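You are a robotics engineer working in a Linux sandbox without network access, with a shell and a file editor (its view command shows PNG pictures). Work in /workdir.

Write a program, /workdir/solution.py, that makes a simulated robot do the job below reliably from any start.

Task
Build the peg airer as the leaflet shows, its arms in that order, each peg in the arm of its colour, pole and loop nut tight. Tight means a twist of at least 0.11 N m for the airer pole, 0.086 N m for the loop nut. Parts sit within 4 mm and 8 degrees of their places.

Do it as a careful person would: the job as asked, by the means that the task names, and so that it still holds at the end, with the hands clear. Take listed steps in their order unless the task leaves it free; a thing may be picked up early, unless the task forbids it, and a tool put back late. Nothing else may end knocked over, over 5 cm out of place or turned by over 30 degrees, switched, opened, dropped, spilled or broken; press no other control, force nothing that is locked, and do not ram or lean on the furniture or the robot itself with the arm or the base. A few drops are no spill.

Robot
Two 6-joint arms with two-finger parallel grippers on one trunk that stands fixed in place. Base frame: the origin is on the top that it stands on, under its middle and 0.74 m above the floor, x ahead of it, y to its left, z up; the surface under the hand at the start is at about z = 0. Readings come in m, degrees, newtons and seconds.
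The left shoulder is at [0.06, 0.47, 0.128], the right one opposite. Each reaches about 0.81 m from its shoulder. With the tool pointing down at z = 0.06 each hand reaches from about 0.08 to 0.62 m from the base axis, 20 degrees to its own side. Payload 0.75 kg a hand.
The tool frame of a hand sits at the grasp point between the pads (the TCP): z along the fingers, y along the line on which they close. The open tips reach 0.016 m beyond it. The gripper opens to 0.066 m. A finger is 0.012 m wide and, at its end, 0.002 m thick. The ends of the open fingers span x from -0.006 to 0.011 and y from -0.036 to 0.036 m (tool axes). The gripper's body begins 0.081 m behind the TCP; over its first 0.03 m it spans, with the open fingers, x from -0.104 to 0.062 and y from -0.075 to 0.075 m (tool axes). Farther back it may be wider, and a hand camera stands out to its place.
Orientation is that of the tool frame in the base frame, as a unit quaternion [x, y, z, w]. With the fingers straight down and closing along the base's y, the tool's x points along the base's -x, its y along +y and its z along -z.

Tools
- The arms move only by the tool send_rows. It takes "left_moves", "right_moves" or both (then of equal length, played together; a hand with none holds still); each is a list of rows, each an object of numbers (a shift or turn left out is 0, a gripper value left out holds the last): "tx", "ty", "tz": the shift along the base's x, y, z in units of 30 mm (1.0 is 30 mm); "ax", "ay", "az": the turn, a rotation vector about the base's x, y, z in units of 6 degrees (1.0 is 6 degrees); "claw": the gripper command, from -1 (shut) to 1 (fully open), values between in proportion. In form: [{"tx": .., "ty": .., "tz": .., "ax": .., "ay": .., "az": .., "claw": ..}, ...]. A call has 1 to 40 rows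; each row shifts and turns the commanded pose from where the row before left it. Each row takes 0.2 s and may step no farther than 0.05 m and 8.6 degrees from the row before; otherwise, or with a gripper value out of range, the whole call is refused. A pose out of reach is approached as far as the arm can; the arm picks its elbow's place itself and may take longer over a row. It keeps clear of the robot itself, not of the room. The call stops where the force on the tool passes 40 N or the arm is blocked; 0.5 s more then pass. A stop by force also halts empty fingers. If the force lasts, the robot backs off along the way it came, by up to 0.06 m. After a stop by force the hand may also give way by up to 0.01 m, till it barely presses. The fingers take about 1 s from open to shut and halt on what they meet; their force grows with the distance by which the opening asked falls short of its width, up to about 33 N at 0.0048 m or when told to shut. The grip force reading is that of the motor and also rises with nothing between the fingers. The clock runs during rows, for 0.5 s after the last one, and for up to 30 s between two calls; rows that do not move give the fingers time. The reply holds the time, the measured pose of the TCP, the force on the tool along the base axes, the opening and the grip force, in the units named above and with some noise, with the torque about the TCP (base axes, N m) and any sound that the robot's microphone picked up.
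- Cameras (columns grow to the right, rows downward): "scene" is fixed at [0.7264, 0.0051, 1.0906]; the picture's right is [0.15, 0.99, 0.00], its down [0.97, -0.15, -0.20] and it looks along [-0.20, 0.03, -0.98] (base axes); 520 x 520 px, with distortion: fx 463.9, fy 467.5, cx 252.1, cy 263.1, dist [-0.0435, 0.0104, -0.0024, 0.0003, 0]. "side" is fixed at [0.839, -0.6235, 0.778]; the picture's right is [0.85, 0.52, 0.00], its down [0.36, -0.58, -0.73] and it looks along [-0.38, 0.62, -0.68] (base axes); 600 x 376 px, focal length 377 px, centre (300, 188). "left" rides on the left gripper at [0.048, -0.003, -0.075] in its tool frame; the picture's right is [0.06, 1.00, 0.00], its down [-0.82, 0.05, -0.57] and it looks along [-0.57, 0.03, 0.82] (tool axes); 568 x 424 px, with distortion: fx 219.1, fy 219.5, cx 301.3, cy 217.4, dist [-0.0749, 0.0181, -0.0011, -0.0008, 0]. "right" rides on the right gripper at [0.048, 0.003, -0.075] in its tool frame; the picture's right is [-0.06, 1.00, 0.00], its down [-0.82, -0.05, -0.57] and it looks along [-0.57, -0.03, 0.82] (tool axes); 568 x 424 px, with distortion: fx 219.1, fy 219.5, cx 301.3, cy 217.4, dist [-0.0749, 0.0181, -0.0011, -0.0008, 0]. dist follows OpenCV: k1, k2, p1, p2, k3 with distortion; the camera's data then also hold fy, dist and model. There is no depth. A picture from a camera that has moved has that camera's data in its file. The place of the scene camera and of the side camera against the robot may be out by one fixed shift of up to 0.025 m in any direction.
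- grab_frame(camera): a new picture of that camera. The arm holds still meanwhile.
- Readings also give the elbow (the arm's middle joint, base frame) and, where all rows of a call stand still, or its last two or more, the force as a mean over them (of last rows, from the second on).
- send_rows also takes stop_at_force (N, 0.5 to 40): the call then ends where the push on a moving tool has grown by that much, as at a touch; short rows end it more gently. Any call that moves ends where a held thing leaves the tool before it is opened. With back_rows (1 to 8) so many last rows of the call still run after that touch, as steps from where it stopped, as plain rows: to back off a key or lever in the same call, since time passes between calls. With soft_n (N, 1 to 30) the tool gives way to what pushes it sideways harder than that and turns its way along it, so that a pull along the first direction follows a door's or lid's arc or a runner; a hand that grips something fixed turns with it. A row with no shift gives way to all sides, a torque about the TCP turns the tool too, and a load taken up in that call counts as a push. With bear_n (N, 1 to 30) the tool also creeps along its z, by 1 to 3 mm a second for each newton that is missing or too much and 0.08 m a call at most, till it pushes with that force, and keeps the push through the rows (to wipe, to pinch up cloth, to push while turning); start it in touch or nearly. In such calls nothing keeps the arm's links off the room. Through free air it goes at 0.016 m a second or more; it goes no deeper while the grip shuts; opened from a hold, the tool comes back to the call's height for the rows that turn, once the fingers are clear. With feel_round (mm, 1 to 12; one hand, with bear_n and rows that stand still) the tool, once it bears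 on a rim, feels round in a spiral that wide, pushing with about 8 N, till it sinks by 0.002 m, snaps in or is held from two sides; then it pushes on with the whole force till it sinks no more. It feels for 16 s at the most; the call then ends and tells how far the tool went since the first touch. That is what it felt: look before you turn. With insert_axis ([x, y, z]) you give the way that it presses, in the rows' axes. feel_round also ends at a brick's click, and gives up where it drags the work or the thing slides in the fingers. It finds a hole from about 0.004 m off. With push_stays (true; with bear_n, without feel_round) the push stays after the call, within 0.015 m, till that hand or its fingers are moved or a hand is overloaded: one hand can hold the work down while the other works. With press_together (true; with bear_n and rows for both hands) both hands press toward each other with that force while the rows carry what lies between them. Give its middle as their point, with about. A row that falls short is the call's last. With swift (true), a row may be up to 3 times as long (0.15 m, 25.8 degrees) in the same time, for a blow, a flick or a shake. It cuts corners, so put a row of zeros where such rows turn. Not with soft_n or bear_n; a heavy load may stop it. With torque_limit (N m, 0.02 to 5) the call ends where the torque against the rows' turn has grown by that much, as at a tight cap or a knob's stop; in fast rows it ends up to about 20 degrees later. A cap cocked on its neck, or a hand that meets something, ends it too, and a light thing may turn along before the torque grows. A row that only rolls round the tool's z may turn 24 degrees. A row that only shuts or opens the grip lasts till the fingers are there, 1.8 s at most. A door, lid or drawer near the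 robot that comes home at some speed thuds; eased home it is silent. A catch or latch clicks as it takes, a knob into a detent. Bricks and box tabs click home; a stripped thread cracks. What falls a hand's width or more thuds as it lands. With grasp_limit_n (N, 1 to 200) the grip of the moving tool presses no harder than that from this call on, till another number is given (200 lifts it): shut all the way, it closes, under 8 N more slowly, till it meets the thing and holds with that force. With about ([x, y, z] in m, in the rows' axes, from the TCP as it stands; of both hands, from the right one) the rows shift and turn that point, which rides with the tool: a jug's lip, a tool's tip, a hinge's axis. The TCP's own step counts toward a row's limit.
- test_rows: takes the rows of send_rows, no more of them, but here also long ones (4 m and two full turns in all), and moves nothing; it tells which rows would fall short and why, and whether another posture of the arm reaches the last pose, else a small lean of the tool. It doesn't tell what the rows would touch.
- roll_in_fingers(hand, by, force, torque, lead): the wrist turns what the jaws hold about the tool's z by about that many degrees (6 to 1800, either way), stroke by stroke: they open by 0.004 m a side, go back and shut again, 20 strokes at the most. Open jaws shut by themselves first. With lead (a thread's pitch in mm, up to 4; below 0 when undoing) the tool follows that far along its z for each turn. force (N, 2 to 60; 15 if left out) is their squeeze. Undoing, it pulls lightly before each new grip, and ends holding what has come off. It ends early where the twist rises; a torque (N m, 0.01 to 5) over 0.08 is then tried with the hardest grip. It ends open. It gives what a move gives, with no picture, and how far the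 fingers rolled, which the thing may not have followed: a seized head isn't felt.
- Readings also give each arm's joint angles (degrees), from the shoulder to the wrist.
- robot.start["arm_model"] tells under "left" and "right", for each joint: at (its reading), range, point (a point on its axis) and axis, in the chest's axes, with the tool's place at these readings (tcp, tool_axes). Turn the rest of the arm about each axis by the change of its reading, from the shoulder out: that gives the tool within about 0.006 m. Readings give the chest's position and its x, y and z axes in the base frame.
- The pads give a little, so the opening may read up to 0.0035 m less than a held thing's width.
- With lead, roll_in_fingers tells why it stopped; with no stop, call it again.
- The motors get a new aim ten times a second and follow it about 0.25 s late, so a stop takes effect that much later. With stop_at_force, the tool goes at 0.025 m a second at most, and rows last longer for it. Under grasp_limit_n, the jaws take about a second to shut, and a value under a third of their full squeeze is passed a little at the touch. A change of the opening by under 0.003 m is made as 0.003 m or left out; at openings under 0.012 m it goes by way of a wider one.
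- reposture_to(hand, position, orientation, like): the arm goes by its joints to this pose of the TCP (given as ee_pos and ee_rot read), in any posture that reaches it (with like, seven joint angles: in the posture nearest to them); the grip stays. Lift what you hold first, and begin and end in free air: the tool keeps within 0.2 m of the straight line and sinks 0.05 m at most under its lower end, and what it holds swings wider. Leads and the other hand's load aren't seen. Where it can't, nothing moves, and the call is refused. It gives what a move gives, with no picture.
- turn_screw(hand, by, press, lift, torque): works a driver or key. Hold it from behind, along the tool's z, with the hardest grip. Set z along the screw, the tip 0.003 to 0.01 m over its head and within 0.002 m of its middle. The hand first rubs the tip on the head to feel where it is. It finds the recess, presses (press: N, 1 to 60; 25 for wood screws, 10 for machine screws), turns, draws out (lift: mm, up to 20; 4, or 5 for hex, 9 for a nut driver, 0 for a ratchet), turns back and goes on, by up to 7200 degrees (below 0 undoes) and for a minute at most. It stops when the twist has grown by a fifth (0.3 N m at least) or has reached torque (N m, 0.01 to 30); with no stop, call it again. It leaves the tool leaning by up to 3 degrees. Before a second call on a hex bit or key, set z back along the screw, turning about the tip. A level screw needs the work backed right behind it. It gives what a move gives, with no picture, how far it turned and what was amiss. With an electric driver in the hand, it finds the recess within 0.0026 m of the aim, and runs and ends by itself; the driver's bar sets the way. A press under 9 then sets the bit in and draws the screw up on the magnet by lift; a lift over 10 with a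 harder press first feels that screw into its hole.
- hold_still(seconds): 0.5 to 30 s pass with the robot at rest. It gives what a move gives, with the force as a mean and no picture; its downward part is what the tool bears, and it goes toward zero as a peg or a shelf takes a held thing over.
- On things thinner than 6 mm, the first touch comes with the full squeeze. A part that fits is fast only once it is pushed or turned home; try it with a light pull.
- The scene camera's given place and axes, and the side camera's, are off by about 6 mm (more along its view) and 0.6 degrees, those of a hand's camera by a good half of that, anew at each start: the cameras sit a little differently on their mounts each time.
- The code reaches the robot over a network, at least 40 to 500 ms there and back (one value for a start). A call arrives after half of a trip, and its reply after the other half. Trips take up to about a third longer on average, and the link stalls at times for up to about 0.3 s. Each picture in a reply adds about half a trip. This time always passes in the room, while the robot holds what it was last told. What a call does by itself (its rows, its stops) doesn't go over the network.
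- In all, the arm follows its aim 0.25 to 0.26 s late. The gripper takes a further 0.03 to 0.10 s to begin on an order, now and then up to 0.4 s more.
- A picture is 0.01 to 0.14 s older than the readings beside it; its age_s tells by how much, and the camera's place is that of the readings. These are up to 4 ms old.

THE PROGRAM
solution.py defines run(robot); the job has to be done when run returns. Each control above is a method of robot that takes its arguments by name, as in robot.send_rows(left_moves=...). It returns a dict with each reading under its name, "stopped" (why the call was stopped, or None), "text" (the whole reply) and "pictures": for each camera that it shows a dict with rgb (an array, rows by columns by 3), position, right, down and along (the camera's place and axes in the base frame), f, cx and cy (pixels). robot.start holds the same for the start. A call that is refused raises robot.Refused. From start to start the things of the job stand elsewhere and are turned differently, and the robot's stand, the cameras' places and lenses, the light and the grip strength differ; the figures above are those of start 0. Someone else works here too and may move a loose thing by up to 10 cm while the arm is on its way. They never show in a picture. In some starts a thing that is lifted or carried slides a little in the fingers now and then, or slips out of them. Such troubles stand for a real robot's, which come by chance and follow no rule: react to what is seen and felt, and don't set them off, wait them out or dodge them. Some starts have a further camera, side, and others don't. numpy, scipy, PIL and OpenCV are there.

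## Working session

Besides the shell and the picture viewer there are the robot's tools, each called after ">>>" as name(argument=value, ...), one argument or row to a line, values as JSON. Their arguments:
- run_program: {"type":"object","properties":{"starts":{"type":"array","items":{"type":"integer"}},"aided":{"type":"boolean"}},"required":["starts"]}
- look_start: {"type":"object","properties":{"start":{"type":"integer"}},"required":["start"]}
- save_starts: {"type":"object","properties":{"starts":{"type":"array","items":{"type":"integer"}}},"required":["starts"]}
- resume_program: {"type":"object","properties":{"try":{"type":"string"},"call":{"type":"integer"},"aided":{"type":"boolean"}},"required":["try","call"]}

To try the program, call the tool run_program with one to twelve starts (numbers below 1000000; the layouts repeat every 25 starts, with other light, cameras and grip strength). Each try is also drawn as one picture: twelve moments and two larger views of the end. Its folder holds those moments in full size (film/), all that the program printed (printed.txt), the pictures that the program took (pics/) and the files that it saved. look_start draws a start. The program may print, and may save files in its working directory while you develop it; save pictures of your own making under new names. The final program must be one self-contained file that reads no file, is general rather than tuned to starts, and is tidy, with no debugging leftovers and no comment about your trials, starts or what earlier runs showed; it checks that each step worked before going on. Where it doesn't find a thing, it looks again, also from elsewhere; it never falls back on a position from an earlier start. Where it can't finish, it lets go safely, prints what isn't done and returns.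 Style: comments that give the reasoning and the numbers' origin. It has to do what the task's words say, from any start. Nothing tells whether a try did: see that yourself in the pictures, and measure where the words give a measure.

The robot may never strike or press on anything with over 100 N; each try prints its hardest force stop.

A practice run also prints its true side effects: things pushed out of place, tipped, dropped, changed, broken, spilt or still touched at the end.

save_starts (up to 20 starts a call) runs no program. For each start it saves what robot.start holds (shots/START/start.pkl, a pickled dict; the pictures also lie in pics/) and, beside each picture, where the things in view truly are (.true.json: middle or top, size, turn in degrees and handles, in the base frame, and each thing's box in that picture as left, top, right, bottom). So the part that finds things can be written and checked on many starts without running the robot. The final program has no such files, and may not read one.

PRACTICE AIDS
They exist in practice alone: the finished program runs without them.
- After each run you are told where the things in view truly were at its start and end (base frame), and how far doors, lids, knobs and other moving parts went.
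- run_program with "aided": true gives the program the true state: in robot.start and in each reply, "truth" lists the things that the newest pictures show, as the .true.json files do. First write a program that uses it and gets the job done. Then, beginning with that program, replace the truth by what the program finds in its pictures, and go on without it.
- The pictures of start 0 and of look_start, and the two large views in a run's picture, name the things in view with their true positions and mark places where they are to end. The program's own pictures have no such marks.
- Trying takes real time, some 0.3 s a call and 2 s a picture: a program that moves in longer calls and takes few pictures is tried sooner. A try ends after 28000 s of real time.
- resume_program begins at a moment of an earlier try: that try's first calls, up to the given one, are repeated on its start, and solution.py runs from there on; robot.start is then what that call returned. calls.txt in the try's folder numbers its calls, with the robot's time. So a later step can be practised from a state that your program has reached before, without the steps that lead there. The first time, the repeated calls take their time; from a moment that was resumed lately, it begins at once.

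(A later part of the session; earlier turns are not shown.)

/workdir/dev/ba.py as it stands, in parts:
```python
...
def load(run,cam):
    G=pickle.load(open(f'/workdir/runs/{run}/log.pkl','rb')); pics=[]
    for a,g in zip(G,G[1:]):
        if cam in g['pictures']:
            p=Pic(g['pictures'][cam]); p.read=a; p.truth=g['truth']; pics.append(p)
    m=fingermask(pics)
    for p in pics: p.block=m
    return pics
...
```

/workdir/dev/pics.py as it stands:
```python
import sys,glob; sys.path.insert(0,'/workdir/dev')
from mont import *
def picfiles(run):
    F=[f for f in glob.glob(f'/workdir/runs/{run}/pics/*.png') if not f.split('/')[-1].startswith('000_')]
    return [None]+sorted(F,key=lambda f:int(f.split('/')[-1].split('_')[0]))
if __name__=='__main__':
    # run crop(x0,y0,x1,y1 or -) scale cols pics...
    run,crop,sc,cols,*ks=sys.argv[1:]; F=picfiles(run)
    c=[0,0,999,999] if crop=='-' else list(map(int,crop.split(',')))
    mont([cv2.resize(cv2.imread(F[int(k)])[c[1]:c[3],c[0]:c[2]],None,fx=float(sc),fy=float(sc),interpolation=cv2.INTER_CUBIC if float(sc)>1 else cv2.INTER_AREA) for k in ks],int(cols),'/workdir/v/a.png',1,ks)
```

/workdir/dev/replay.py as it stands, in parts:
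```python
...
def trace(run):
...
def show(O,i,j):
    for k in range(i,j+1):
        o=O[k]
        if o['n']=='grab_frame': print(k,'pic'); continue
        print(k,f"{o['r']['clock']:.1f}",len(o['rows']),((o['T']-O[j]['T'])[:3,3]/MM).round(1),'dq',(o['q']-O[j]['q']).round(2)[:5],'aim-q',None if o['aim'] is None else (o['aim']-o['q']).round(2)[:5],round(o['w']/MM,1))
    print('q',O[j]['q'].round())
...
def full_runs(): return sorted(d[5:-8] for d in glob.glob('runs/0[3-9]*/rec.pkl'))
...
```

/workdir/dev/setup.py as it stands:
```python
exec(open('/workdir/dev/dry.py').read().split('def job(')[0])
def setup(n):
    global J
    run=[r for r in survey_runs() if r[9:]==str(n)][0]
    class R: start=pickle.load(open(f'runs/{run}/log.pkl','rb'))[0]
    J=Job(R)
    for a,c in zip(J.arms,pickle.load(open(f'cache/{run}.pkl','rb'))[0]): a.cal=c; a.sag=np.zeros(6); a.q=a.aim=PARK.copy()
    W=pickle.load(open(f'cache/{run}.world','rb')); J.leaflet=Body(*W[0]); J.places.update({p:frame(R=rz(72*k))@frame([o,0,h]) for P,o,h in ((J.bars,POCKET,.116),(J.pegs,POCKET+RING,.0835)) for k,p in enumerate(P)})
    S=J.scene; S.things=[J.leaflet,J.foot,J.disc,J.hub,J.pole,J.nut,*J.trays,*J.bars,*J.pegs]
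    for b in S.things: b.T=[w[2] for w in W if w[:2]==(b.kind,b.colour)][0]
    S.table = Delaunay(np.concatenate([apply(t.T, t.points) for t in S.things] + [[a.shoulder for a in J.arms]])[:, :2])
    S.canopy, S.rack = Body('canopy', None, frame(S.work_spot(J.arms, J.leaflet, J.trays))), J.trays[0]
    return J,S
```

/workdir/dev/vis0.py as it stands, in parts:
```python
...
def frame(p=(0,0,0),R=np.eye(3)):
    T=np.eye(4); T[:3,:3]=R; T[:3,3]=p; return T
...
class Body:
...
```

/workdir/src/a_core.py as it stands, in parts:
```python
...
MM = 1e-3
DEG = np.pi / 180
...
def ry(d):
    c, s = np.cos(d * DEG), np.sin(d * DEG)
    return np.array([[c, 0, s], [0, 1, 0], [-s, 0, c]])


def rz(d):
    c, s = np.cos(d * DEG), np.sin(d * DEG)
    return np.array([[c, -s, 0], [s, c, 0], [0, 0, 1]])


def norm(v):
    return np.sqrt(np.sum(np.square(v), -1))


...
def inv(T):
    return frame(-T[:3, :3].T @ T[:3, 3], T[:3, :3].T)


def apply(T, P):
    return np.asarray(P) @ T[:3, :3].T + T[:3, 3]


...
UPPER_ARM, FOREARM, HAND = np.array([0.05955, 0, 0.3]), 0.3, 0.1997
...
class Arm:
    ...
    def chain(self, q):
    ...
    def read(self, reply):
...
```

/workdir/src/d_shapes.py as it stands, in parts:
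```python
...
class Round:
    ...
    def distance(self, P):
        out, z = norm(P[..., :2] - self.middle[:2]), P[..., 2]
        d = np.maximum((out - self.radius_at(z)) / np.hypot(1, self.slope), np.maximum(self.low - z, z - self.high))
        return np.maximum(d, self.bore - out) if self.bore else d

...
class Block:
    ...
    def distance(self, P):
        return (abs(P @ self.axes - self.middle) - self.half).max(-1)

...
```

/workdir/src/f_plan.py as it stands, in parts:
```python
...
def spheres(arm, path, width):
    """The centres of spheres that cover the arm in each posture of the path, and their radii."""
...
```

```bash
cd /workdir && cat > /tmp/a.py <<'E'
exec(open('/workdir/dev/setup.py').read())
exec('def trace'+open('/workdir/dev/replay.py').read().split('def trace')[1].split('def show')[0])
import json
f,R=pickle.load(open('runs/035_start126/rec.pkl','rb'))[:2]
L=[t for n,k,r in R for t in r.get('truth',()) if 'leaflet' in t['name']]; print(L[0])
J,S=setup(101); print(J.leaflet.T.round(3))
O=trace('035_start126')
a=J.left; a.cal=a.cal*0
for k in list(range(125,137))+[273,274]:
    o=O[k]
    if o['n']=='grab_frame': continue
    P,r=spheres(a,[o['q']],.03); d=J.leaflet.distance(P[0])-r; i=d.argmin()
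    print(k,o['q'].round(1),(d.min()/MM).round(1),len(d)-i,(P[0][i]/MM).round(),(apply(inv(J.leaflet.T),P[0][i])/MM).round(),[l for l in o['r']['text'].split('\n') if 'leant' in l or 'hardest press' in l])
E
python3 /tmp/a.py; cat runs/035_start126/printed.txt | tail; grep -l "hardest press" runs/*/calls.txt | head -3
```

```text
{'name': 'airer leaflet', 'centre': [0.222, 0.049, 0.133], 'size': [0.42, 0.193, 0.265], 'yaw': 95.0, 'tilt': 0, 'foot_top_z': [0.0, 0.265]}
[[-0.088 -0.499  0.862  0.319]
 [ 0.996 -0.044  0.076  0.058]
 [ 0.     0.866  0.501  0.   ]
 [ 0.     0.     0.     1.   ]]
125 [-55.9  45.7  45.   21.3  72.2 -47.1] 22.4 8 [163. 318. 308.] [272. 333.  39.] []
127 [-55.9  45.7  45.   21.4  72.2 -47.1] 22.4 8 [163. 318. 308.] [272. 333.  39.] []
128 [-56.6  45.9  54.7  22.6  62.2 -50.9] 20.8 30 [201. 256. 294.] [207. 305.  61.] []
129 [-56.6  46.8  55.6  22.8  61.8 -50.9] 18.4 8 [163. 313. 304.] [268. 330.  37.] []
130 [-56.6  46.8  55.6  22.7  61.7 -50.9] 18.4 8 [163. 313. 304.] [268. 330.  37.] []
131 [-56.6  47.   55.7  22.7  61.6 -50.9] 17.9 8 [163. 313. 303.] [268. 329.  37.] []
132 [-56.6  47.4  55.3  22.7  61.8 -50.9] 16.7 8 [164. 312. 302.] [267. 327.  37.] []
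133 [-56.7  48.   54.3  22.7  62.3 -50.9] 15.1 8 [165. 310. 300.] [265. 325.  37.] []
134 [-56.7  48.3  53.6  22.6  62.9 -50.9] 14.2 8 [165. 309. 299.] [264. 324.  36.] ['the left upper arm leant on something, up to 6 N']
135 [-55.8  36.4  75.7  23.4  51.8 -51.1] 29.3 19 [172. 306. 354.] [260. 369.  69.] []
136 [-52.6  29.4  87.8  22.4  45.9 -48.8] 37.9 11 [172. 323. 368.] [277. 380.  78.] []
273 [ -70.6   48.    39.5   45.3   50.9 -135. ] -22.0 26 [161. 182. 286.] [137. 321.  17.] ['the left upper arm leant on something, up to 35 N', 'hardest press of base, trunk or arm so far: 41 N']
274 [ -64.    38.7   51.8   45.2   39.9 -138.4] 7.2 30 [163. 259. 325.] [215. 350.  43.] ['the left upper arm leant on something, up to 26 N', 'hardest press of base, trunk or arm so far: 41 N']
Stopped, because the white nut cannot be picked up.
Not done: the white nut is not fitted.
Not done: the red peg is not fitted.
Not done: the yellow peg is not fitted.
Not done: the green peg is not fitted.
Not done: the blue peg is not fitted.
Not done: the pink peg is not fitted.
['TROUBLE the fingers missed the white hub', 'TROUBLE the white nut is nowhere to be seen', 'TROUBLE the white nut is not where it was', 'TROUBLE the white nut is not in its place']
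```

View /workdir/start0/pics/000_side.png

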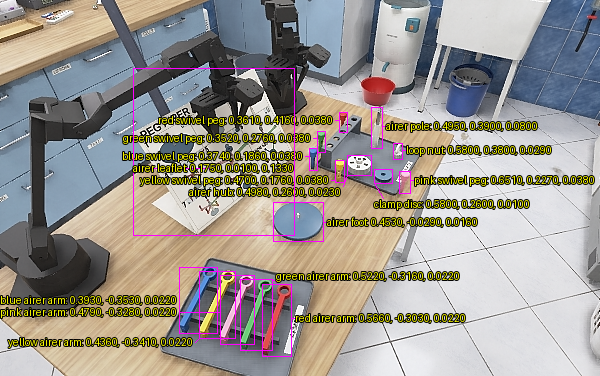

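```bash
cd /workdir && cat > /tmp/a.py <<'E'
exec(open('/workdir/dev/replay.py').read())
for run in full_runs():
    f,R=pickle.load(open(f'runs/{run}/rec.pkl','rb'))[:2]
    L=[t for n,k,r in R for t in r.get('truth',()) if 'leaflet' in t['name']]
    if not L: continue
    t=L[0]; Rz=rz(t['yaw']-90); B=Body('leaflet','paper',frame(np.r_[t['centre'][:2],0]+Rz@X*.0965,Rz@np.array([[0,-.5,.866],[1,0,0],[0,.866,.5]])))
    O=trace(run); A={n:Arm(None,n,f) for n in ('left','right')}; out=[]
    for k,o in enumerate(O):
        if not o or o['n']=='grab_frame' or (run=='035_start126' and 255<k<275): continue
        a=A[o['name']]; q=o['q']; T,(sh,_,el,wr,_,_),_=a.chain(q); co=sh+rz(q[0])@ry(q[1])@(UPPER_ARM*Z)
        def D(p,r):
            P=apply(inv(B.T),np.linspace(p,r,40)); s=B.solids[0]; return norm(np.maximum(abs(P-s.middle)-s.half,0)).min()/MM
        out.append((round(D(sh,el)),round(D(sh,co)),round(D(el,wr)),k,o['name'][0],'LEANT'*('leant' in o['r']['text'])))
    print(run,sorted(out)[:3],min(out,key=lambda o:o[2]))
E
python3 /tmp/a.py
```

```text
030_start0 [(104, 131, 109, 747, 'l', ''), (104, 132, 109, 748, 'l', ''), (105, 134, 110, 382, 'l', '')] (104, 131, 109, 747, 'l', '')
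030_start117 [(63, 80, 118, 53, 'l', ''), (63, 80, 118, 54, 'l', ''), (63, 80, 118, 56, 'l', '')] (174, 229, 114, 306, 'r', '')
030_start118 [(80, 118, 92, 1, 'r', ''), (112, 135, 126, 368, 'r', ''), (113, 137, 127, 359, 'r', '')] (80, 118, 92, 1, 'r', '')
031_start104 [(89, 131, 95, 753, 'l', ''), (89, 131, 95, 754, 'l', ''), (91, 111, 101, 104, 'l', '')] (89, 131, 95, 753, 'l', '')
031_start107 [(91, 128, 115, 1, 'r', ''), (95, 133, 119, 384, 'r', ''), (96, 134, 118, 381, 'r', '')] (122, 169, 104, 845, 'l', '')
031_start110 [(77, 126, 80, 795, 'l', ''), (77, 127, 81, 794, 'l', ''), (94, 140, 91, 930, 'l', '')] (77, 126, 80, 795, 'l', '')
031_start118 [(80, 117, 92, 1, 'r', ''), (114, 150, 113, 711, 'l', ''), (114, 163, 110, 650, 'l', '')] (80, 117, 92, 1, 'r', '')
032_start128 [(80, 104, 99, 149, 'l', ''), (80, 104, 99, 150, 'l', ''), (80, 104, 99, 151, 'l', '')] (81, 105, 99, 148, 'l', '')
032_start131 [(26, 67, 61, 138, 'r', ''), (26, 67, 61, 139, 'r', ''), (26, 67, 61, 140, 'r', '')] (26, 67, 61, 138, 'r', '')
032_start133 [(60, 80, 97, 101, 'l', ''), (60, 81, 97, 102, 'l', ''), (60, 81, 97, 104, 'l', '')] (62, 83, 97, 97, 'l', '')
032_start145 [(45, 75, 75, 95, 'r', ''), (45, 75, 75, 96, 'r', ''), (47, 76, 76, 94, 'r', '')] (45, 75, 75, 95, 'r', '')
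033_start128 [(75, 96, 95, 230, 'l', ''), (75, 97, 95, 229, 'l', ''), (77, 101, 96, 573, 'l', '')] (110, 148, 93, 117, 'r', '')
033_start133 [(62, 85, 97, 590, 'l', ''), (63, 84, 99, 172, 'l', ''), (63, 86, 98, 544, 'l', '')] (62, 85, 97, 590, 'l', '')
033_start144 [(39, 89, 53, 87, 'l', ''), (40, 89, 54, 86, 'l', ''), (57, 106, 67, 82, 'l', '')] (39, 89, 53, 87, 'l', '')
033_start145 [(45, 77, 74, 91, 'r', ''), (45, 77, 74, 92, 'r', ''), (45, 77, 74, 93, 'r', '')] (45, 77, 74, 91, 'r', '')
034_start126 [(40, 70, 58, 137, 'l', ''), (41, 70, 58, 136, 'l', ''), (41, 71, 58, 138, 'l', '')] (41, 70, 58, 136, 'l', '')
034_start128 [(77, 102, 96, 137, 'l', ''), (77, 102, 96, 138, 'l', ''), (77, 102, 96, 139, 'l', '')] (109, 147, 92, 118, 'r', '')
034_start133 [(68, 90, 102, 108, 'l', ''), (68, 90, 102, 110, 'l', ''), (68, 90, 102, 111, 'l', '')] (68, 92, 101, 115, 'l', '')
034_start145 [(45, 74, 75, 91, 'r', ''), (45, 75, 74, 89, 'r', ''), (45, 75, 75, 90, 'r', '')] (45, 75, 74, 89, 'r', '')
035_start126 [(40, 69, 58, 134, 'l', 'LEANT'), (41, 70, 59, 133, 'l', ''), (42, 72, 60, 132, 'l', '')] (40, 69, 58, 134, 'l', 'LEANT')
035_start128 [(78, 102, 96, 139, 'l', ''), (78, 102, 96, 140, 'l', ''), (78, 102, 96, 141, 'l', '')] (109, 148, 92, 119, 'r', '')
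035_start133 [(21, 67, 59, 777, 'l', ''), (22, 68, 60, 776, 'l', ''), (32, 78, 69, 759, 'l', '')] (21, 67, 59, 777, 'l', '')
035_start145 [(49, 82, 78, 97, 'r', ''), (50, 83, 79, 95, 'r', ''), (50, 83, 79, 96, 'r', '')] (49, 82, 78, 97, 'r', '')
```

```bash
cd /workdir && cat > /tmp/a.py <<'E'
exec(open('/workdir/dev/replay.py').read())
for run in full_runs():
    f,R=pickle.load(open(f'runs/{run}/rec.pkl','rb'))[:2]
    O=trace(run); A={n:Arm(None,n,f) for n in ('left','right')}
    last={}; hold={'left':None,'right':None}; out=[]; nh=0
    for k,o in enumerate(O):
        if not o: continue
        nm=o['name']
        if o['n']=='grab_frame':
            for t in o['r'].get('truth',()):
                last[t['name']]=t
                h=hold[nm]
                if h and h['name']==t['name']:
                    h['seen'].append((k,apply(inv(o['T']),t['centre']),t['tilt'],o['T']))
            continue
        claw=[w['claw'] for w in o['rows'] if 'claw' in w]
        if claw and claw[-1]==-1 and o['w']>.004 and not hold[nm] and last:
            t=min(last.values(),key=lambda t:norm(t['centre']-o['T'][:3,3])-.03*('arm' in t['name'][-3:] or 'peg' in t['name'] or 'pole' in t['name'])+('tray' in t['name']))
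            hold[nm]=dict(name=t['name'],k=k,p=apply(inv(o['T']),t['centre']),tilt=t['tilt'],T=o['T'],seen=[])
        elif hold[nm] and (claw and claw[-1]>-1 or o['w']<.003):
            h=hold[nm]; hold[nm]=None
            if h['seen']:
                nh+=1
                d=np.array([s[1]-h['p'] for s in h['seen']])/MM
                if norm(d).max()>5.5 or o['w']<.003: out.append(f"  {h['name']} c{h['k']} w{o['w']/MM:.0f} lean{np.arccos(-h['T'][2,2])/DEG:.0f} t{h['tilt']} "+' '.join(f"{x.round().astype(int).tolist()}t{s[2]}" for x,s in zip(d[:4],h['seen'])))
            elif o['w']<.003: out.append(f"  {h['name']} c{h['k']} lost at c{k}")
    print(run,nh); print('\n'.join(out[:7]))
E
python3 /tmp/a.py | grep -v '^$' | cut -c1-170
```

```text
030_start0 14
  blue swivel peg c146 w35 lean7 t0 [-6, 1, 0]t1 [-6, 1, 0]t1 [-6, 1, 1]t4
  airer pole c211 w31 lean2 t0 [0, -6, 3]t1 [0, -5, 2]t0 [0, -5, 3]t0
  airer hub c298 lost at c300
  red airer arm c396 w20 lean18 t0 [2, 3, 9]t3 [3, 2, 8]t1 [3, 2, 9]t2
  yellow airer arm c467 w20 lean10 t0 [1, 4, 5]t1 [1, 3, 5]t2 [1, 3, 6]t1
  green airer arm c517 w20 lean14 t0 [2, 3, 7]t0 [2, 2, 7]t3 [1, 3, 12]t11
  blue airer arm c574 w20 lean14 t0 [1, 4, 7]t1 [1, 5, 7]t2 [1, 4, 7]t1
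030_start117 14
  red airer arm c263 w20 lean21 t0 [4, -3, 2]t1 [4, -3, 2]t1 [5, -3, 2]t1
  yellow airer arm c322 w20 lean22 t0 [6, -1, 2]t0 [5, -1, 1]t1 [5, -1, 3]t2
  green airer arm c380 w20 lean21 t0 [6, -1, 2]t1 [6, -2, 2]t0 [6, -2, 2]t2
  blue airer arm c425 w20 lean22 t0 [6, -1, 3]t1 [5, -2, 3]t2 [6, -1, 3]t1
  pink airer arm c484 w20 lean22 t0 [6, -1, 2]t0 [6, -2, 2]t1 [5, -1, 2]t2
  green swivel peg c945 w34 lean36 t83 [-2, 4, -4]t2 [-1, 3, -4]t0 [4, 4, -13]t21
030_start118 14
  airer pole c104 w30 lean4 t0 [-2, 5, 12]t2 [-1, 4, 11]t0 [-1, 4, 10]t0 [-3, 3, 9]t1
  airer hub c264 w30 lean3 t0 [-1, 3, 4]t0 [0, 4, 4]t1 [0, 5, 3]t1
  red airer arm c329 w20 lean25 t0 [-6, 0, -5]t1 [-6, 0, -5]t1 [-6, 0, -5]t2
  yellow airer arm c391 w20 lean24 t0 [-4, -3, -7]t1 [-3, -3, -7]t2 [-3, -3, -3]t9
  green airer arm c459 w20 lean21 t0 [-5, -2, -6]t0 [-5, -3, -6]t1 [-5, -3, -7]t3
  blue airer arm c520 w20 lean21 t0 [-5, -4, -6]t2 [-5, -4, -6]t2 [-5, -4, -6]t2
  pink airer arm c564 w20 lean21 t0 [-4, -3, -3]t3 [-5, -3, -2]t1 [-5, -2, -2]t2
031_start104 9
  red airer arm c292 w20 lean23 t0 [-8, 2, -5]t1 [-8, 2, -4]t1 [-7, 2, -5]t1
  yellow airer arm c350 w20 lean19 t0 [-8, 1, -4]t1 [-8, 1, -4]t3 [-8, 2, -4]t1
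  loop nut c440 w35 lean1 t0 [4, -5, 0]t1 [3, -4, 0]t0 [3, -4, 0]t0
031_start107 7
  airer foot c64 lost at c66
  airer foot c98 lost at c100
  airer foot c124 lost at c126
  red airer arm c342 w20 lean17 t0 [-5, 5, 3]t1 [-5, 5, 4]t2 [-5, 5, 2]t1
  yellow airer arm c397 w20 lean17 t0 [-6, 7, 2]t1 [-6, 7, 2]t1 [-6, 7, 2]t2
  clamp disc c439 w60 lean7 t0 [5, -2, -4]t0 [5, -2, -3]t0 [5, -2, -4]t3
  red swivel peg c685 w34 lean2 t0 [-3, 8, -3]t1 [-3, 8, -3]t2 [-3, 9, -3]t3 [-3, 8, -3]t3
031_start110 7
  airer foot c70 lost at c72
  airer hub c229 w30 lean6 t0 [1, -5, 1]t1 [1, -5, 1]t1 [1, -6, 0]t1
031_start118 8
  red airer arm c249 w20 lean25 t0 [-6, 0, -5]t0 [-7, -1, -5]t0 [-7, 0, -4]t2
  yellow airer arm c298 w20 lean21 t0 [-5, -2, -5]t1 [-6, -3, -5]t1 [-5, -3, -4]t1
  clamp disc c356 w61 lean2 t0 [-1, 5, 5]t2 [0, 5, 5]t1 [0, 5, 4]t2
  loop nut c401 w34 lean2 t0 [5, 1, 4]t1 [5, 1, 3]t1 [5, 0, 3]t0
  red swivel peg c565 w34 lean4 t0 [-5, -7, 4]t1 [-5, -6, 4]t0 [-7, -6, 3]t4 [-6, -6, 3]t4
  yellow swivel peg c659 w34 lean37 t0 [7, 9, 9]t2 [7, 9, 9]t1 [7, 9, 9]t4 [7, 9, 9]t4
032_start128 3
032_start131 4
  red swivel peg c59 w35 lean32 t0 [-7, -1, -3]t0 [-6, 1, -2]t1 [-6, 0, -2]t5
  blue swivel peg c115 w34 lean35 t0 [8, 24, -1]t84
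  airer foot c136 lost at c138
032_start133 1
  airer pole c79 w30 lean3 t0 [0, 4, -1]t0 [0, 4, -2]t1 [1, 4, -5]t0
032_start145 2
033_start128 12
  blue airer arm c418 w20 lean24 t0 [-3, 3, -1]t1 [-4, 4, -2]t1 [-4, 3, -1]t1
  red swivel peg c690 w34 lean38 t89 [-1, -3, 5]t2 [-1, -4, 5]t2 [0, -6, 2]t8 [0, -5, 1]t10
033_start133 12
  yellow airer arm c279 w20 lean34 t0 [-3, 3, -3]t1 [-3, 3, -3]t0 [-4, 3, -4]t2
  green airer arm c319 w20 lean34 t0 [-4, 3, -4]t1 [-4, 3, -4]t0 [-4, 4, -4]t1
  pink airer arm c400 w20 lean34 t0 [-3, 2, -4]t1 [-3, 2, -3]t1 [-4, 2, -4]t1
  red swivel peg c610 w34 lean46 t0 [2, -5, -1]t3 [2, -4, -1]t2 [1, -4, 0]t1 [-1, -3, 1]t7
  yellow swivel peg c664 w34 lean31 t0 [0, -3, -3]t0 [0, -2, -3]t1 [0, -3, -3]t1 [2, -2, -4]t4
033_start144 16
  airer pole c107 w30 lean2 t0 [7, -1, -1]t0 [7, -1, -1]t0 [7, -1, -1]t0
  red airer arm c256 w20 lean42 t8 [7, -4, 0]t1 [7, -4, 0]t4 [6, -3, 1]t3
  yellow airer arm c298 w20 lean38 t0 [4, -4, -2]t1 [4, -3, -2]t3 [4, -4, -1]t2
  green airer arm c341 w20 lean35 t0 [-3, 5, -2]t1 [-4, 5, -2]t1 [-4, 5, -1]t3
  blue airer arm c381 w20 lean39 t0 [4, -4, -3]t1 [5, -4, -2]t3 [5, -4, -1]t2
  pink airer arm c421 w20 lean39 t0 [4, -3, -2]t1 [5, -2, -3]t3 [4, -3, -2]t2
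  loop nut c493 w35 lean11 t0 [-4, -6, -3]t0 [-4, -7, -3]t1 [-4, -7, -2]t0
033_start145 10
  airer foot c88 lost at c91
  red airer arm c272 w20 lean24 t0 [8, -2, 5]t1 [7, -1, 5]t2 [7, -2, 5]t1
  yellow airer arm c315 w20 lean25 t0 [8, -2, 5]t1 [8, -2, 5]t0 [7, -3, 5]t1
  green airer arm c358 w20 lean24 t0 [8, -3, 6]t0 [8, -3, 6]t0 [7, -3, 5]t3
  blue airer arm c403 w20 lean25 t0 [9, -2, 5]t1 [9, -3, 6]t1 [8, -3, 6]t2
  pink airer arm c450 w20 lean25 t0 [8, -1, 6]t0 [8, -1, 5]t3 [8, -1, 5]t1
  loop nut c517 w35 lean11 t0 [4, 3, -2]t3 [4, 3, -2]t2 [4, 3, -3]t0
034_start126 4
  green swivel peg c57 w34 lean25 t0 [-7, -3, -1]t1 [-7, -2, 0]t0 [-7, -3, -1]t4
  blue swivel peg c117 w35 lean43 t0 [-5, 21, -11]t85
034_start128 3
034_start133 1
034_start145 2
035_start126 12
  yellow swivel peg c84 w34 lean11 t0 [-5, -6, 0]t1 [-4, -5, -1]t1 [-4, -5, 0]t2
  blue swivel peg c111 w34 lean58 t0 [-11, -21, -6]t86
035_start128 17
  red swivel peg c722 w34 lean38 t89 [-3, -3, 5]t2 [-2, -4, 5]t0 [-2, -5, 4]t2
  yellow swivel peg c752 w34 lean37 t0 [-1, 1, 6]t13 [-1, 1, 6]t14 [4, 0, 3]t4
  yellow swivel peg c803 w34 lean28 t82 [-14, 1, 17]t43
  yellow swivel peg c822 w34 lean37 t83 [4, -4, 0]t2 [4, -5, -1]t2 [3, -5, -1]t1
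035_start133 14
  green airer arm c326 w20 lean34 t0 [-3, 3, -4]t0 [-3, 4, -4]t2 [-3, 3, -3]t1
  pink airer arm c405 w20 lean34 t0 [-3, 3, -4]t0 [-4, 2, -4]t0 [-3, 3, -4]t2
  blue swivel peg c713 w35 lean12 t82 [-9, 8, -8]t1 [-8, 11, -8]t3 [-8, 10, -8]t5
  pink swivel peg c754 w35 lean37 t0 [6, -1, 5]t2 [6, -1, 5]t2 [6, 0, 5]t1
035_start145 16
  airer foot c92 lost at c95
  airer hub c237 w30 lean10 t0 [7, 1, -1]t0 [6, 1, -1]t1 [6, 1, -2]t2
  red airer arm c303 w20 lean20 t0 [8, -1, 5]t1 [7, -1, 4]t4 [7, -1, 5]t2
  yellow airer arm c344 w20 lean25 t0 [8, -1, 5]t1 [8, -2, 5]t0 [8, -2, 5]t2
  green airer arm c384 w20 lean24 t0 [8, -2, 5]t1 [8, -2, 5]t0 [8, -2, 5]t1
  blue airer arm c426 w20 lean25 t0 [8, 0, 5]t1 [8, -1, 6]t2 [8, -1, 6]t1
  pink airer arm c470 w20 lean25 t0 [8, -1, 6]t0 [7, 0, 5]t5 [7, 0, 6]t3
```

```bash
cd /workdir && cat > /tmp/a.py <<'E'
exec(open('/workdir/dev/replay.py').read())
O=trace('035_start145')
show(O,598,626)
E
python3 /tmp/a.py;  awk '{c=substr($2,2)+0; if (c>=585 && c<=650) print}' runs/035_start145/log.txt | cut -c1-200; cat dev/wall.py; python3 - <<'E'
import pickle,glob
for r in sorted(glob.glob('/workdir/runs/03[45]*/rec.pkl')):
    f,R=pickle.load(open(r,'rb'))[:2]; print(r[14:26],len(R),round(R[0][2]['wall'][0])%100000,round(R[-1][2]['wall'][1]-R[0][2]['wall'][0]),round(R[-1][2]['wall'][2]),[x[2]['clock'] for x in R if 'clock' in x[2]][-1])
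E
```

```text
598 950.2 2 [  0.2  -1.2 -11. ] dq [-0.1   1.02  0.28  0.11 -0.24] aim-q [-0.43 -2.07 -2.61  1.01  1.35] 48.2
599 951.2 2 [ -0.1  -0.8 -11. ] dq [-0.1   0.91  0.47  0.11 -0.25] aim-q [-0.43 -2.22 -2.8   1.01  1.37] 47.9
600 952.3 2 [-0.2 -0.7 -9. ] dq [-0.1   0.91  0.09  0.11  0.08] aim-q [-0.43 -2.48 -2.42  1.02  1.04] 47.9
601 953.5 1 [-0.6 -0.2 -8.8] dq [-0.1   0.9   0.07  0.12  0.26] aim-q [-0.43 -2.47 -2.4   1.01  0.85] 23.0
602 955.0 4 [-0.7  0.  -9.1] dq [-0.3   1.56 -1.08  0.69  1.28] aim-q [-0.22 -0.42 -1.25  0.43 -0.17] 23.0
603 956.2 3 [-0.7 -0.2 -9.1] dq [-0.68  1.53 -1.    1.68  1.17] aim-q [ 0.15 -0.39 -1.33 -0.56 -0.06] 23.0
604 957.5 3 [-0.8 -0.1 -9.4] dq [-0.83  0.48  0.98  2.08 -0.42] aim-q [ 0.3   0.66 -3.3  -0.95  1.53] 23.0
605 958.6 2 [-0.9  0.1 -9.5] dq [-0.87 -0.84  3.41  2.17 -2.42] aim-q [ 0.34  1.98 -5.74 -1.05  3.53] 23.0
606 959.8 1 [  1.7  -3.4 -10.7] dq [-0.89 -0.76  3.51  2.18 -3.71] aim-q [ 0.36  1.9  -5.84 -1.06  4.83] 47.5
607 962.4 9 [-0.2 -0.   3.3] dq [-0.01 -0.21 -0.27 -0.01  0.14] aim-q [-0.52 -1.24 -2.06  1.13  0.97] 48.2
608 963.4 2 [  1.2  -1.  -11.7] dq [ 0.04  1.13  0.21 -0.01 -0.29] aim-q [-0.57  0.49 -2.54  1.13  1.41] 48.2
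609 964.5 2 [  0.9  -0.8 -11.1] dq [ 0.03  1.12  0.1  -0.01 -0.11] aim-q [-0.56 -2.11 -2.43  1.13  1.23] 47.9
610 965.5 2 [  0.4  -0.3 -10. ] dq [ 0.01  1.13 -0.12  0.    0.26] aim-q [-0.54 -2.38 -2.2   1.12  0.85] 48.2
611 966.5 2 [ 0.5 -0.2 -8.8] dq [ 0.02  1.13 -0.36  0.02  0.43] aim-q [-0.55 -2.56 -1.97  1.11  0.69] 48.2
612 967.8 1 [ 0.3  0.3 -8.5] dq [0.04 0.85 0.11 0.02 0.18] aim-q [-0.57 -2.28 -2.44  1.11  0.94] 23.0
613 969.2 4 [ 0.2 -0.2 -8.8] dq [-0.24  1.86 -1.69  0.68  1.56] aim-q [-0.29 -0.58 -0.64  0.44 -0.44] 23.0
614 970.5 3 [-0.4 -1.  -8.8] dq [-0.68  1.72 -1.42  1.59  1.25] aim-q [ 0.15 -0.44 -0.91 -0.47 -0.14] 23.0
615 971.7 3 [-1.1 -1.  -8.8] dq [-0.88  0.45  0.92  1.98 -0.52] aim-q [ 0.35  0.83 -3.25 -0.86  1.63] 23.0
616 972.8 2 [-1.6 -0.4 -9.1] dq [-0.92 -0.77  3.19  2.06 -2.22] aim-q [ 0.39  2.05 -5.52 -0.94  3.34] 23.0
617 973.8 1 [ -0.3  -1.4 -11. ] dq [-0.92 -0.61  3.28  2.18 -2.71] aim-q [ 0.39  1.89 -5.61 -1.05  3.82] 47.9
618 976.2 9 [-0.4 -0.6  5.2] dq [-0.11 -0.07 -0.89  0.09  0.49] aim-q [-0.42 -1.24 -1.44  1.04  0.62] 48.2
619 977.3 2 [  0.7  -1.9 -11.9] dq [-0.1   1.6  -0.61  0.08  0.29] aim-q [-0.43  0.3  -1.72  1.05  0.82] 48.2
620 978.5 2 [  0.1  -1.9 -11.3] dq [-0.09  1.32 -0.22 -0.09  0.07] aim-q [-0.44 -2.05 -2.11  1.21  1.05] 47.9
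621 979.5 2 [ -0.1  -1.5 -11. ] dq [-0.07  0.98  0.37 -0.12 -0.32] aim-q [-0.46 -1.98 -2.69  1.24  1.43] 48.2
622 980.5 2 [ -0.1  -1.3 -10.9] dq [-0.06  1.    0.3  -0.12 -0.21] aim-q [-0.47 -2.27 -2.62  1.24  1.32] 48.6
623 981.6 2 [-0.2 -1.1 -9.6] dq [-0.05  0.91  0.2  -0.12 -0.1 ] aim-q [-0.48 -2.44 -2.53  1.24  1.21] 48.2
624 987.2 1 [-0.7 -0.9 -8.1] dq [-0.06  0.75  0.22 -0.18 -0.01] aim-q [-0.47 -2.27 -2.55  1.3   1.13] 35.3
625 988.3 1 [-1.1 -0.4 -6.1] dq [-0.08  0.76 -0.2  -0.1   0.46] aim-q [-0.45 -2.29 -2.13  1.22  0.66] 47.2
626 989.3 2 [0. 0. 0.] dq [0. 0. 0. 0. 0.] aim-q [-0.53 -2.17 -2.33  1.12  1.11] 47.2
q [-50.  40.  37.   0. 101. -89.]
937 c588 p92 settle 5 [ 1.1 -1. -2.3]
943 c593 p92 stroke 23.0 [ 0.1 -0.5 -2.9] [-0.01, 0.03, 0.05, 0.07] 457.64
952 c600 p92 settle 5 [ 0.4 -0.9 -1.5]
959 c605 p92 stroke 23.0 [ 0. -0.1 -2. ] [-0.01, 0.02, 0.04, 0.05] 637.64
966 c611 p92 settle 4 [ 1.1 -0.3 -1.3]
973 c616 p92 stroke 23.0 [ 0.1 -0.6 -1.5] [0.03, 0.01, 0.01, 0.06] 817.64
982 c623 p92 settle 5 [ 0.4 -1.3 -2.1]
987 c624 p92 TROUBLE the fingers missed the white nut
994 c630 p93 votes -4 40.0 29.62
994 c630 p93 refit airer [0.65] 348 [-2. 3.5 0. 0. 0. 0.5] | err [-0.4, -1.2, 1.9] tilt 0/2
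994 c630 p93 refit white nut [0.9] 45 [-0.3 4.5 -0.1 -0. -0. 5. ] | err [-0.4, -0.2, 1.9] tilt 0/0
998 c632 p93 settle 0 [ 0.84 -0.46 0.1 ]
1004 c637 p93 stroke 23.4 [ 2.8 0.2 -0.8] [0.03, 0.03, 0.03, 0.04] 999.25
1013 c644 p93 settle 5 [-1.6 -1.1 -0.1]
1020 c649 p93 stroke 23.0 [ 4.4 1.7 -2.4] [0.04, 0.05, 0.05, 0.08] 1179.06
import pickle,sys,numpy as np
for run in sys.argv[1:]:
    f,R=pickle.load(open(f'/workdir/runs/{run}/rec.pkl','rb'))[:2]; c=0; rows=[]
    for n,k,r in R:
        c2=r.get('clock',c); rows.append((n=='grab_frame',n!='grab_frame',c2-c,r['wall'][1]-r['wall'][0])); c=c2
    M=np.array(rows,float); print(run,'wall',round(R[-1][2]['wall'][1]-R[0][2]['wall'][0]),'cpu',round(R[-1][2]['wall'][2]),'sim',round(c),'per pic/call/s',np.linalg.lstsq(M[:,:3],M[:,3],rcond=None)[0].round(2),M[:,:2].sum(0))
034_start126 196 85576 530 77 429.7
034_start128 183 85576 440 57 350.9
034_start133 125 85575 311 43 245.2
034_start145 156 85576 368 48 294.7
035_start126 760 86288 2378 272 1775.8
035_start128 1022 86288 2995 346 1847.5
035_start133 997 86287 3080 110 1655.4
035_start145 1170 86288 3268 178 1949.5
```

```bash
cd /workdir && cat > /tmp/a.py <<'E'
exec(open('/workdir/dev/replay.py').read())
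f,R=pickle.load(open('runs/035_start145/rec.pkl','rb'))[:2]
p=0
for c,(n,k,r) in enumerate(R):
    if n=='grab_frame':
        p+=1
        if 88<p<97: print(p,c+1,[(t['name'][-4:],t['centre'],t['yaw'],t['tilt']) for t in r['truth'] if any(x in t['name'] for x in ('nut','foot','hub','disc'))])
for c in range(616,627): r=R[c-1][2]; print(c,r['clock'],r['left_ft_force'],r['left_moment'],r['left_grasp_force'],r['left_gripper_width'],round(r['wall'][1]-r['wall'][0],1), round(r['wall'][2],1))
print(R[623][2]['text'][:300])
E
python3 /tmp/a.py; awk '{c=substr($2,2)+0; if (c>=650 && c<=740) print}' runs/035_start145/log.txt | grep -v settle| cut -c1-160
```

```text
89 547 [('foot', [0.403, 0.06, 0.016], 95.0, 0), (' hub', [0.402, 0.059, 0.129], 136.0, 0), ('disc', [0.403, 0.059, 0.155], 147.0, 0), (' nut', [0.404, 0.06, 0.2], -50.0, 1)]
90 558 [('foot', [0.403, 0.06, 0.016], 95.0, 0), (' hub', [0.402, 0.059, 0.129], 136.0, 0), ('disc', [0.403, 0.059, 0.155], 147.0, 0), (' nut', [0.403, 0.059, 0.191], -50.0, 0)]
91 563 [('foot', [0.403, 0.06, 0.016], 95.0, 0), (' hub', [0.402, 0.06, 0.129], 136.0, 0), ('disc', [0.403, 0.06, 0.155], 147.0, 0), (' nut', [0.403, 0.06, 0.191], -50.0, 0)]
92 565 [('foot', [0.403, 0.06, 0.016], 95.0, 0), (' hub', [0.402, 0.06, 0.129], 136.0, 0), ('disc', [0.403, 0.06, 0.155], 147.0, 0), (' nut', [0.403, 0.06, 0.191], -50.0, 0)]
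93 630 [('foot', [0.4, 0.064, 0.016], 94.0, 0), (' hub', [0.4, 0.064, 0.129], 132.0, 0), ('disc', [0.401, 0.064, 0.155], 174.0, 0), (' nut', [0.4, 0.064, 0.189], -147.0, 0)]
94 746 [('foot', [0.413, 0.066, 0.016], 83.0, 0), (' hub', [0.412, 0.066, 0.129], 81.0, 0), ('disc', [0.412, 0.066, 0.154], 116.0, 0), (' nut', [0.413, 0.066, 0.185], -161.0, 0)]
95 748 [('foot', [0.413, 0.066, 0.016], 83.0, 0), (' hub', [0.412, 0.066, 0.129], 81.0, 0), ('disc', [0.412, 0.066, 0.154], 116.0, 0), (' nut', [0.413, 0.066, 0.185], -161.0, 0)]
96 750 [('foot', [0.413, 0.066, 0.016], 83.0, 0), (' hub', [0.412, 0.066, 0.129], 81.0, 0), ('disc', [0.412, 0.066, 0.154], 116.0, 0), (' nut', [0.413, 0.066, 0.185], -161.0, 0)]
616 972.8 [6.8, -8.6, 19.2] [0.64, 0.63, 0.06] 32.6 0.023 3.4 86.1
617 973.8 [-7.5, 8.3, 0.8] [0.14, 0.17, 0.02] 0.1 0.0479 3.2 86.1
618 976.2 [7.5, -9.8, 5.3] [0.23, 0.1, 0.01] 0.1 0.0482 4.3 86.1
619 977.3 [-0.5, 0.0, 10.0] [0.3, 0.24, -0.05] 0.6 0.0482 1.7 86.1
620 978.5 [16.6, -20.8, 8.3] [0.28, 0.11, 0.01] 0.0 0.0479 3.2 86.1
621 979.5 [18.1, -22.8, 8.6] [0.15, 0.23, 0.01] 0.8 0.0482 2.5 86.1
622 980.5 [-2.4, 1.7, -7.6] [-0.27, -0.16, -0.01] 1.3 0.0486 2.6 86.1
623 981.6 [9.2, -11.9, 0.9] [0.1, 0.02, 0.05] 1.0 0.0482 2.6 86.1
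624 987.2 [4.0, -5.4, -5.8] [-0.56, -0.41, 0.08] 33.4 0.0353 16.7 86.1
625 988.3 [-4.4, 5.1, -6.8] [-0.27, -0.14, 0.01] 0.1 0.0472 2.4 86.1
626 989.3 [17.0, -20.7, 8.3] [0.19, 0.22, 0.04] 0.0 0.0472 1.0 86.1
clock: 987.2
left_ee_pos: [0.4023, 0.0548, 0.178]
left_ee_rot: [-0.334, 0.943, -0.008, 0.003]
left_ft_force: [4.0, -5.4, -5.8]
left_mean force: [4.23, -6.36, -6.17]
left_moment: [-0.56, -0.41, 0.08]
left_gripper_width: 0.0353
left_grasp_force: 33.4
left_joint angles: [50.5, 40.8, 0.0, 37.3, 0.1, 100
1038 c665 p93 stroke 23.0 [ 5.1 2.5 -3.9] [0.05, 0.1, 0.14, 0.15, 0.2, 0.1] 1358.85
1055 c678 p93 stroke 23.4 [ 3.5 3.4 -0.1] [0.02, 0.03, 0.06, 0.06] 1538.67
1073 c692 p93 stroke 23.8 [2.6 2.8 0.6] [0.0, 0.04, 0.04, 0.02] 1718.39
1089 c704 p93 stroke 23.4 [ 1.3 1.8 -2.9] [-0.01, 0.0, 0.03, 0.04] 1898.23
1103 c715 p93 stroke 23.0 [ 0.9 1.1 -3.3] [0.02, 0.02, 0.04, 0.08] 2078.23
1123 c732 p93 stroke 23.4 [ 2.7 0.8 -4.1] [-0.03, 0.04, 0.2, 0.24, 0.26, 0.26] 2258.11
```

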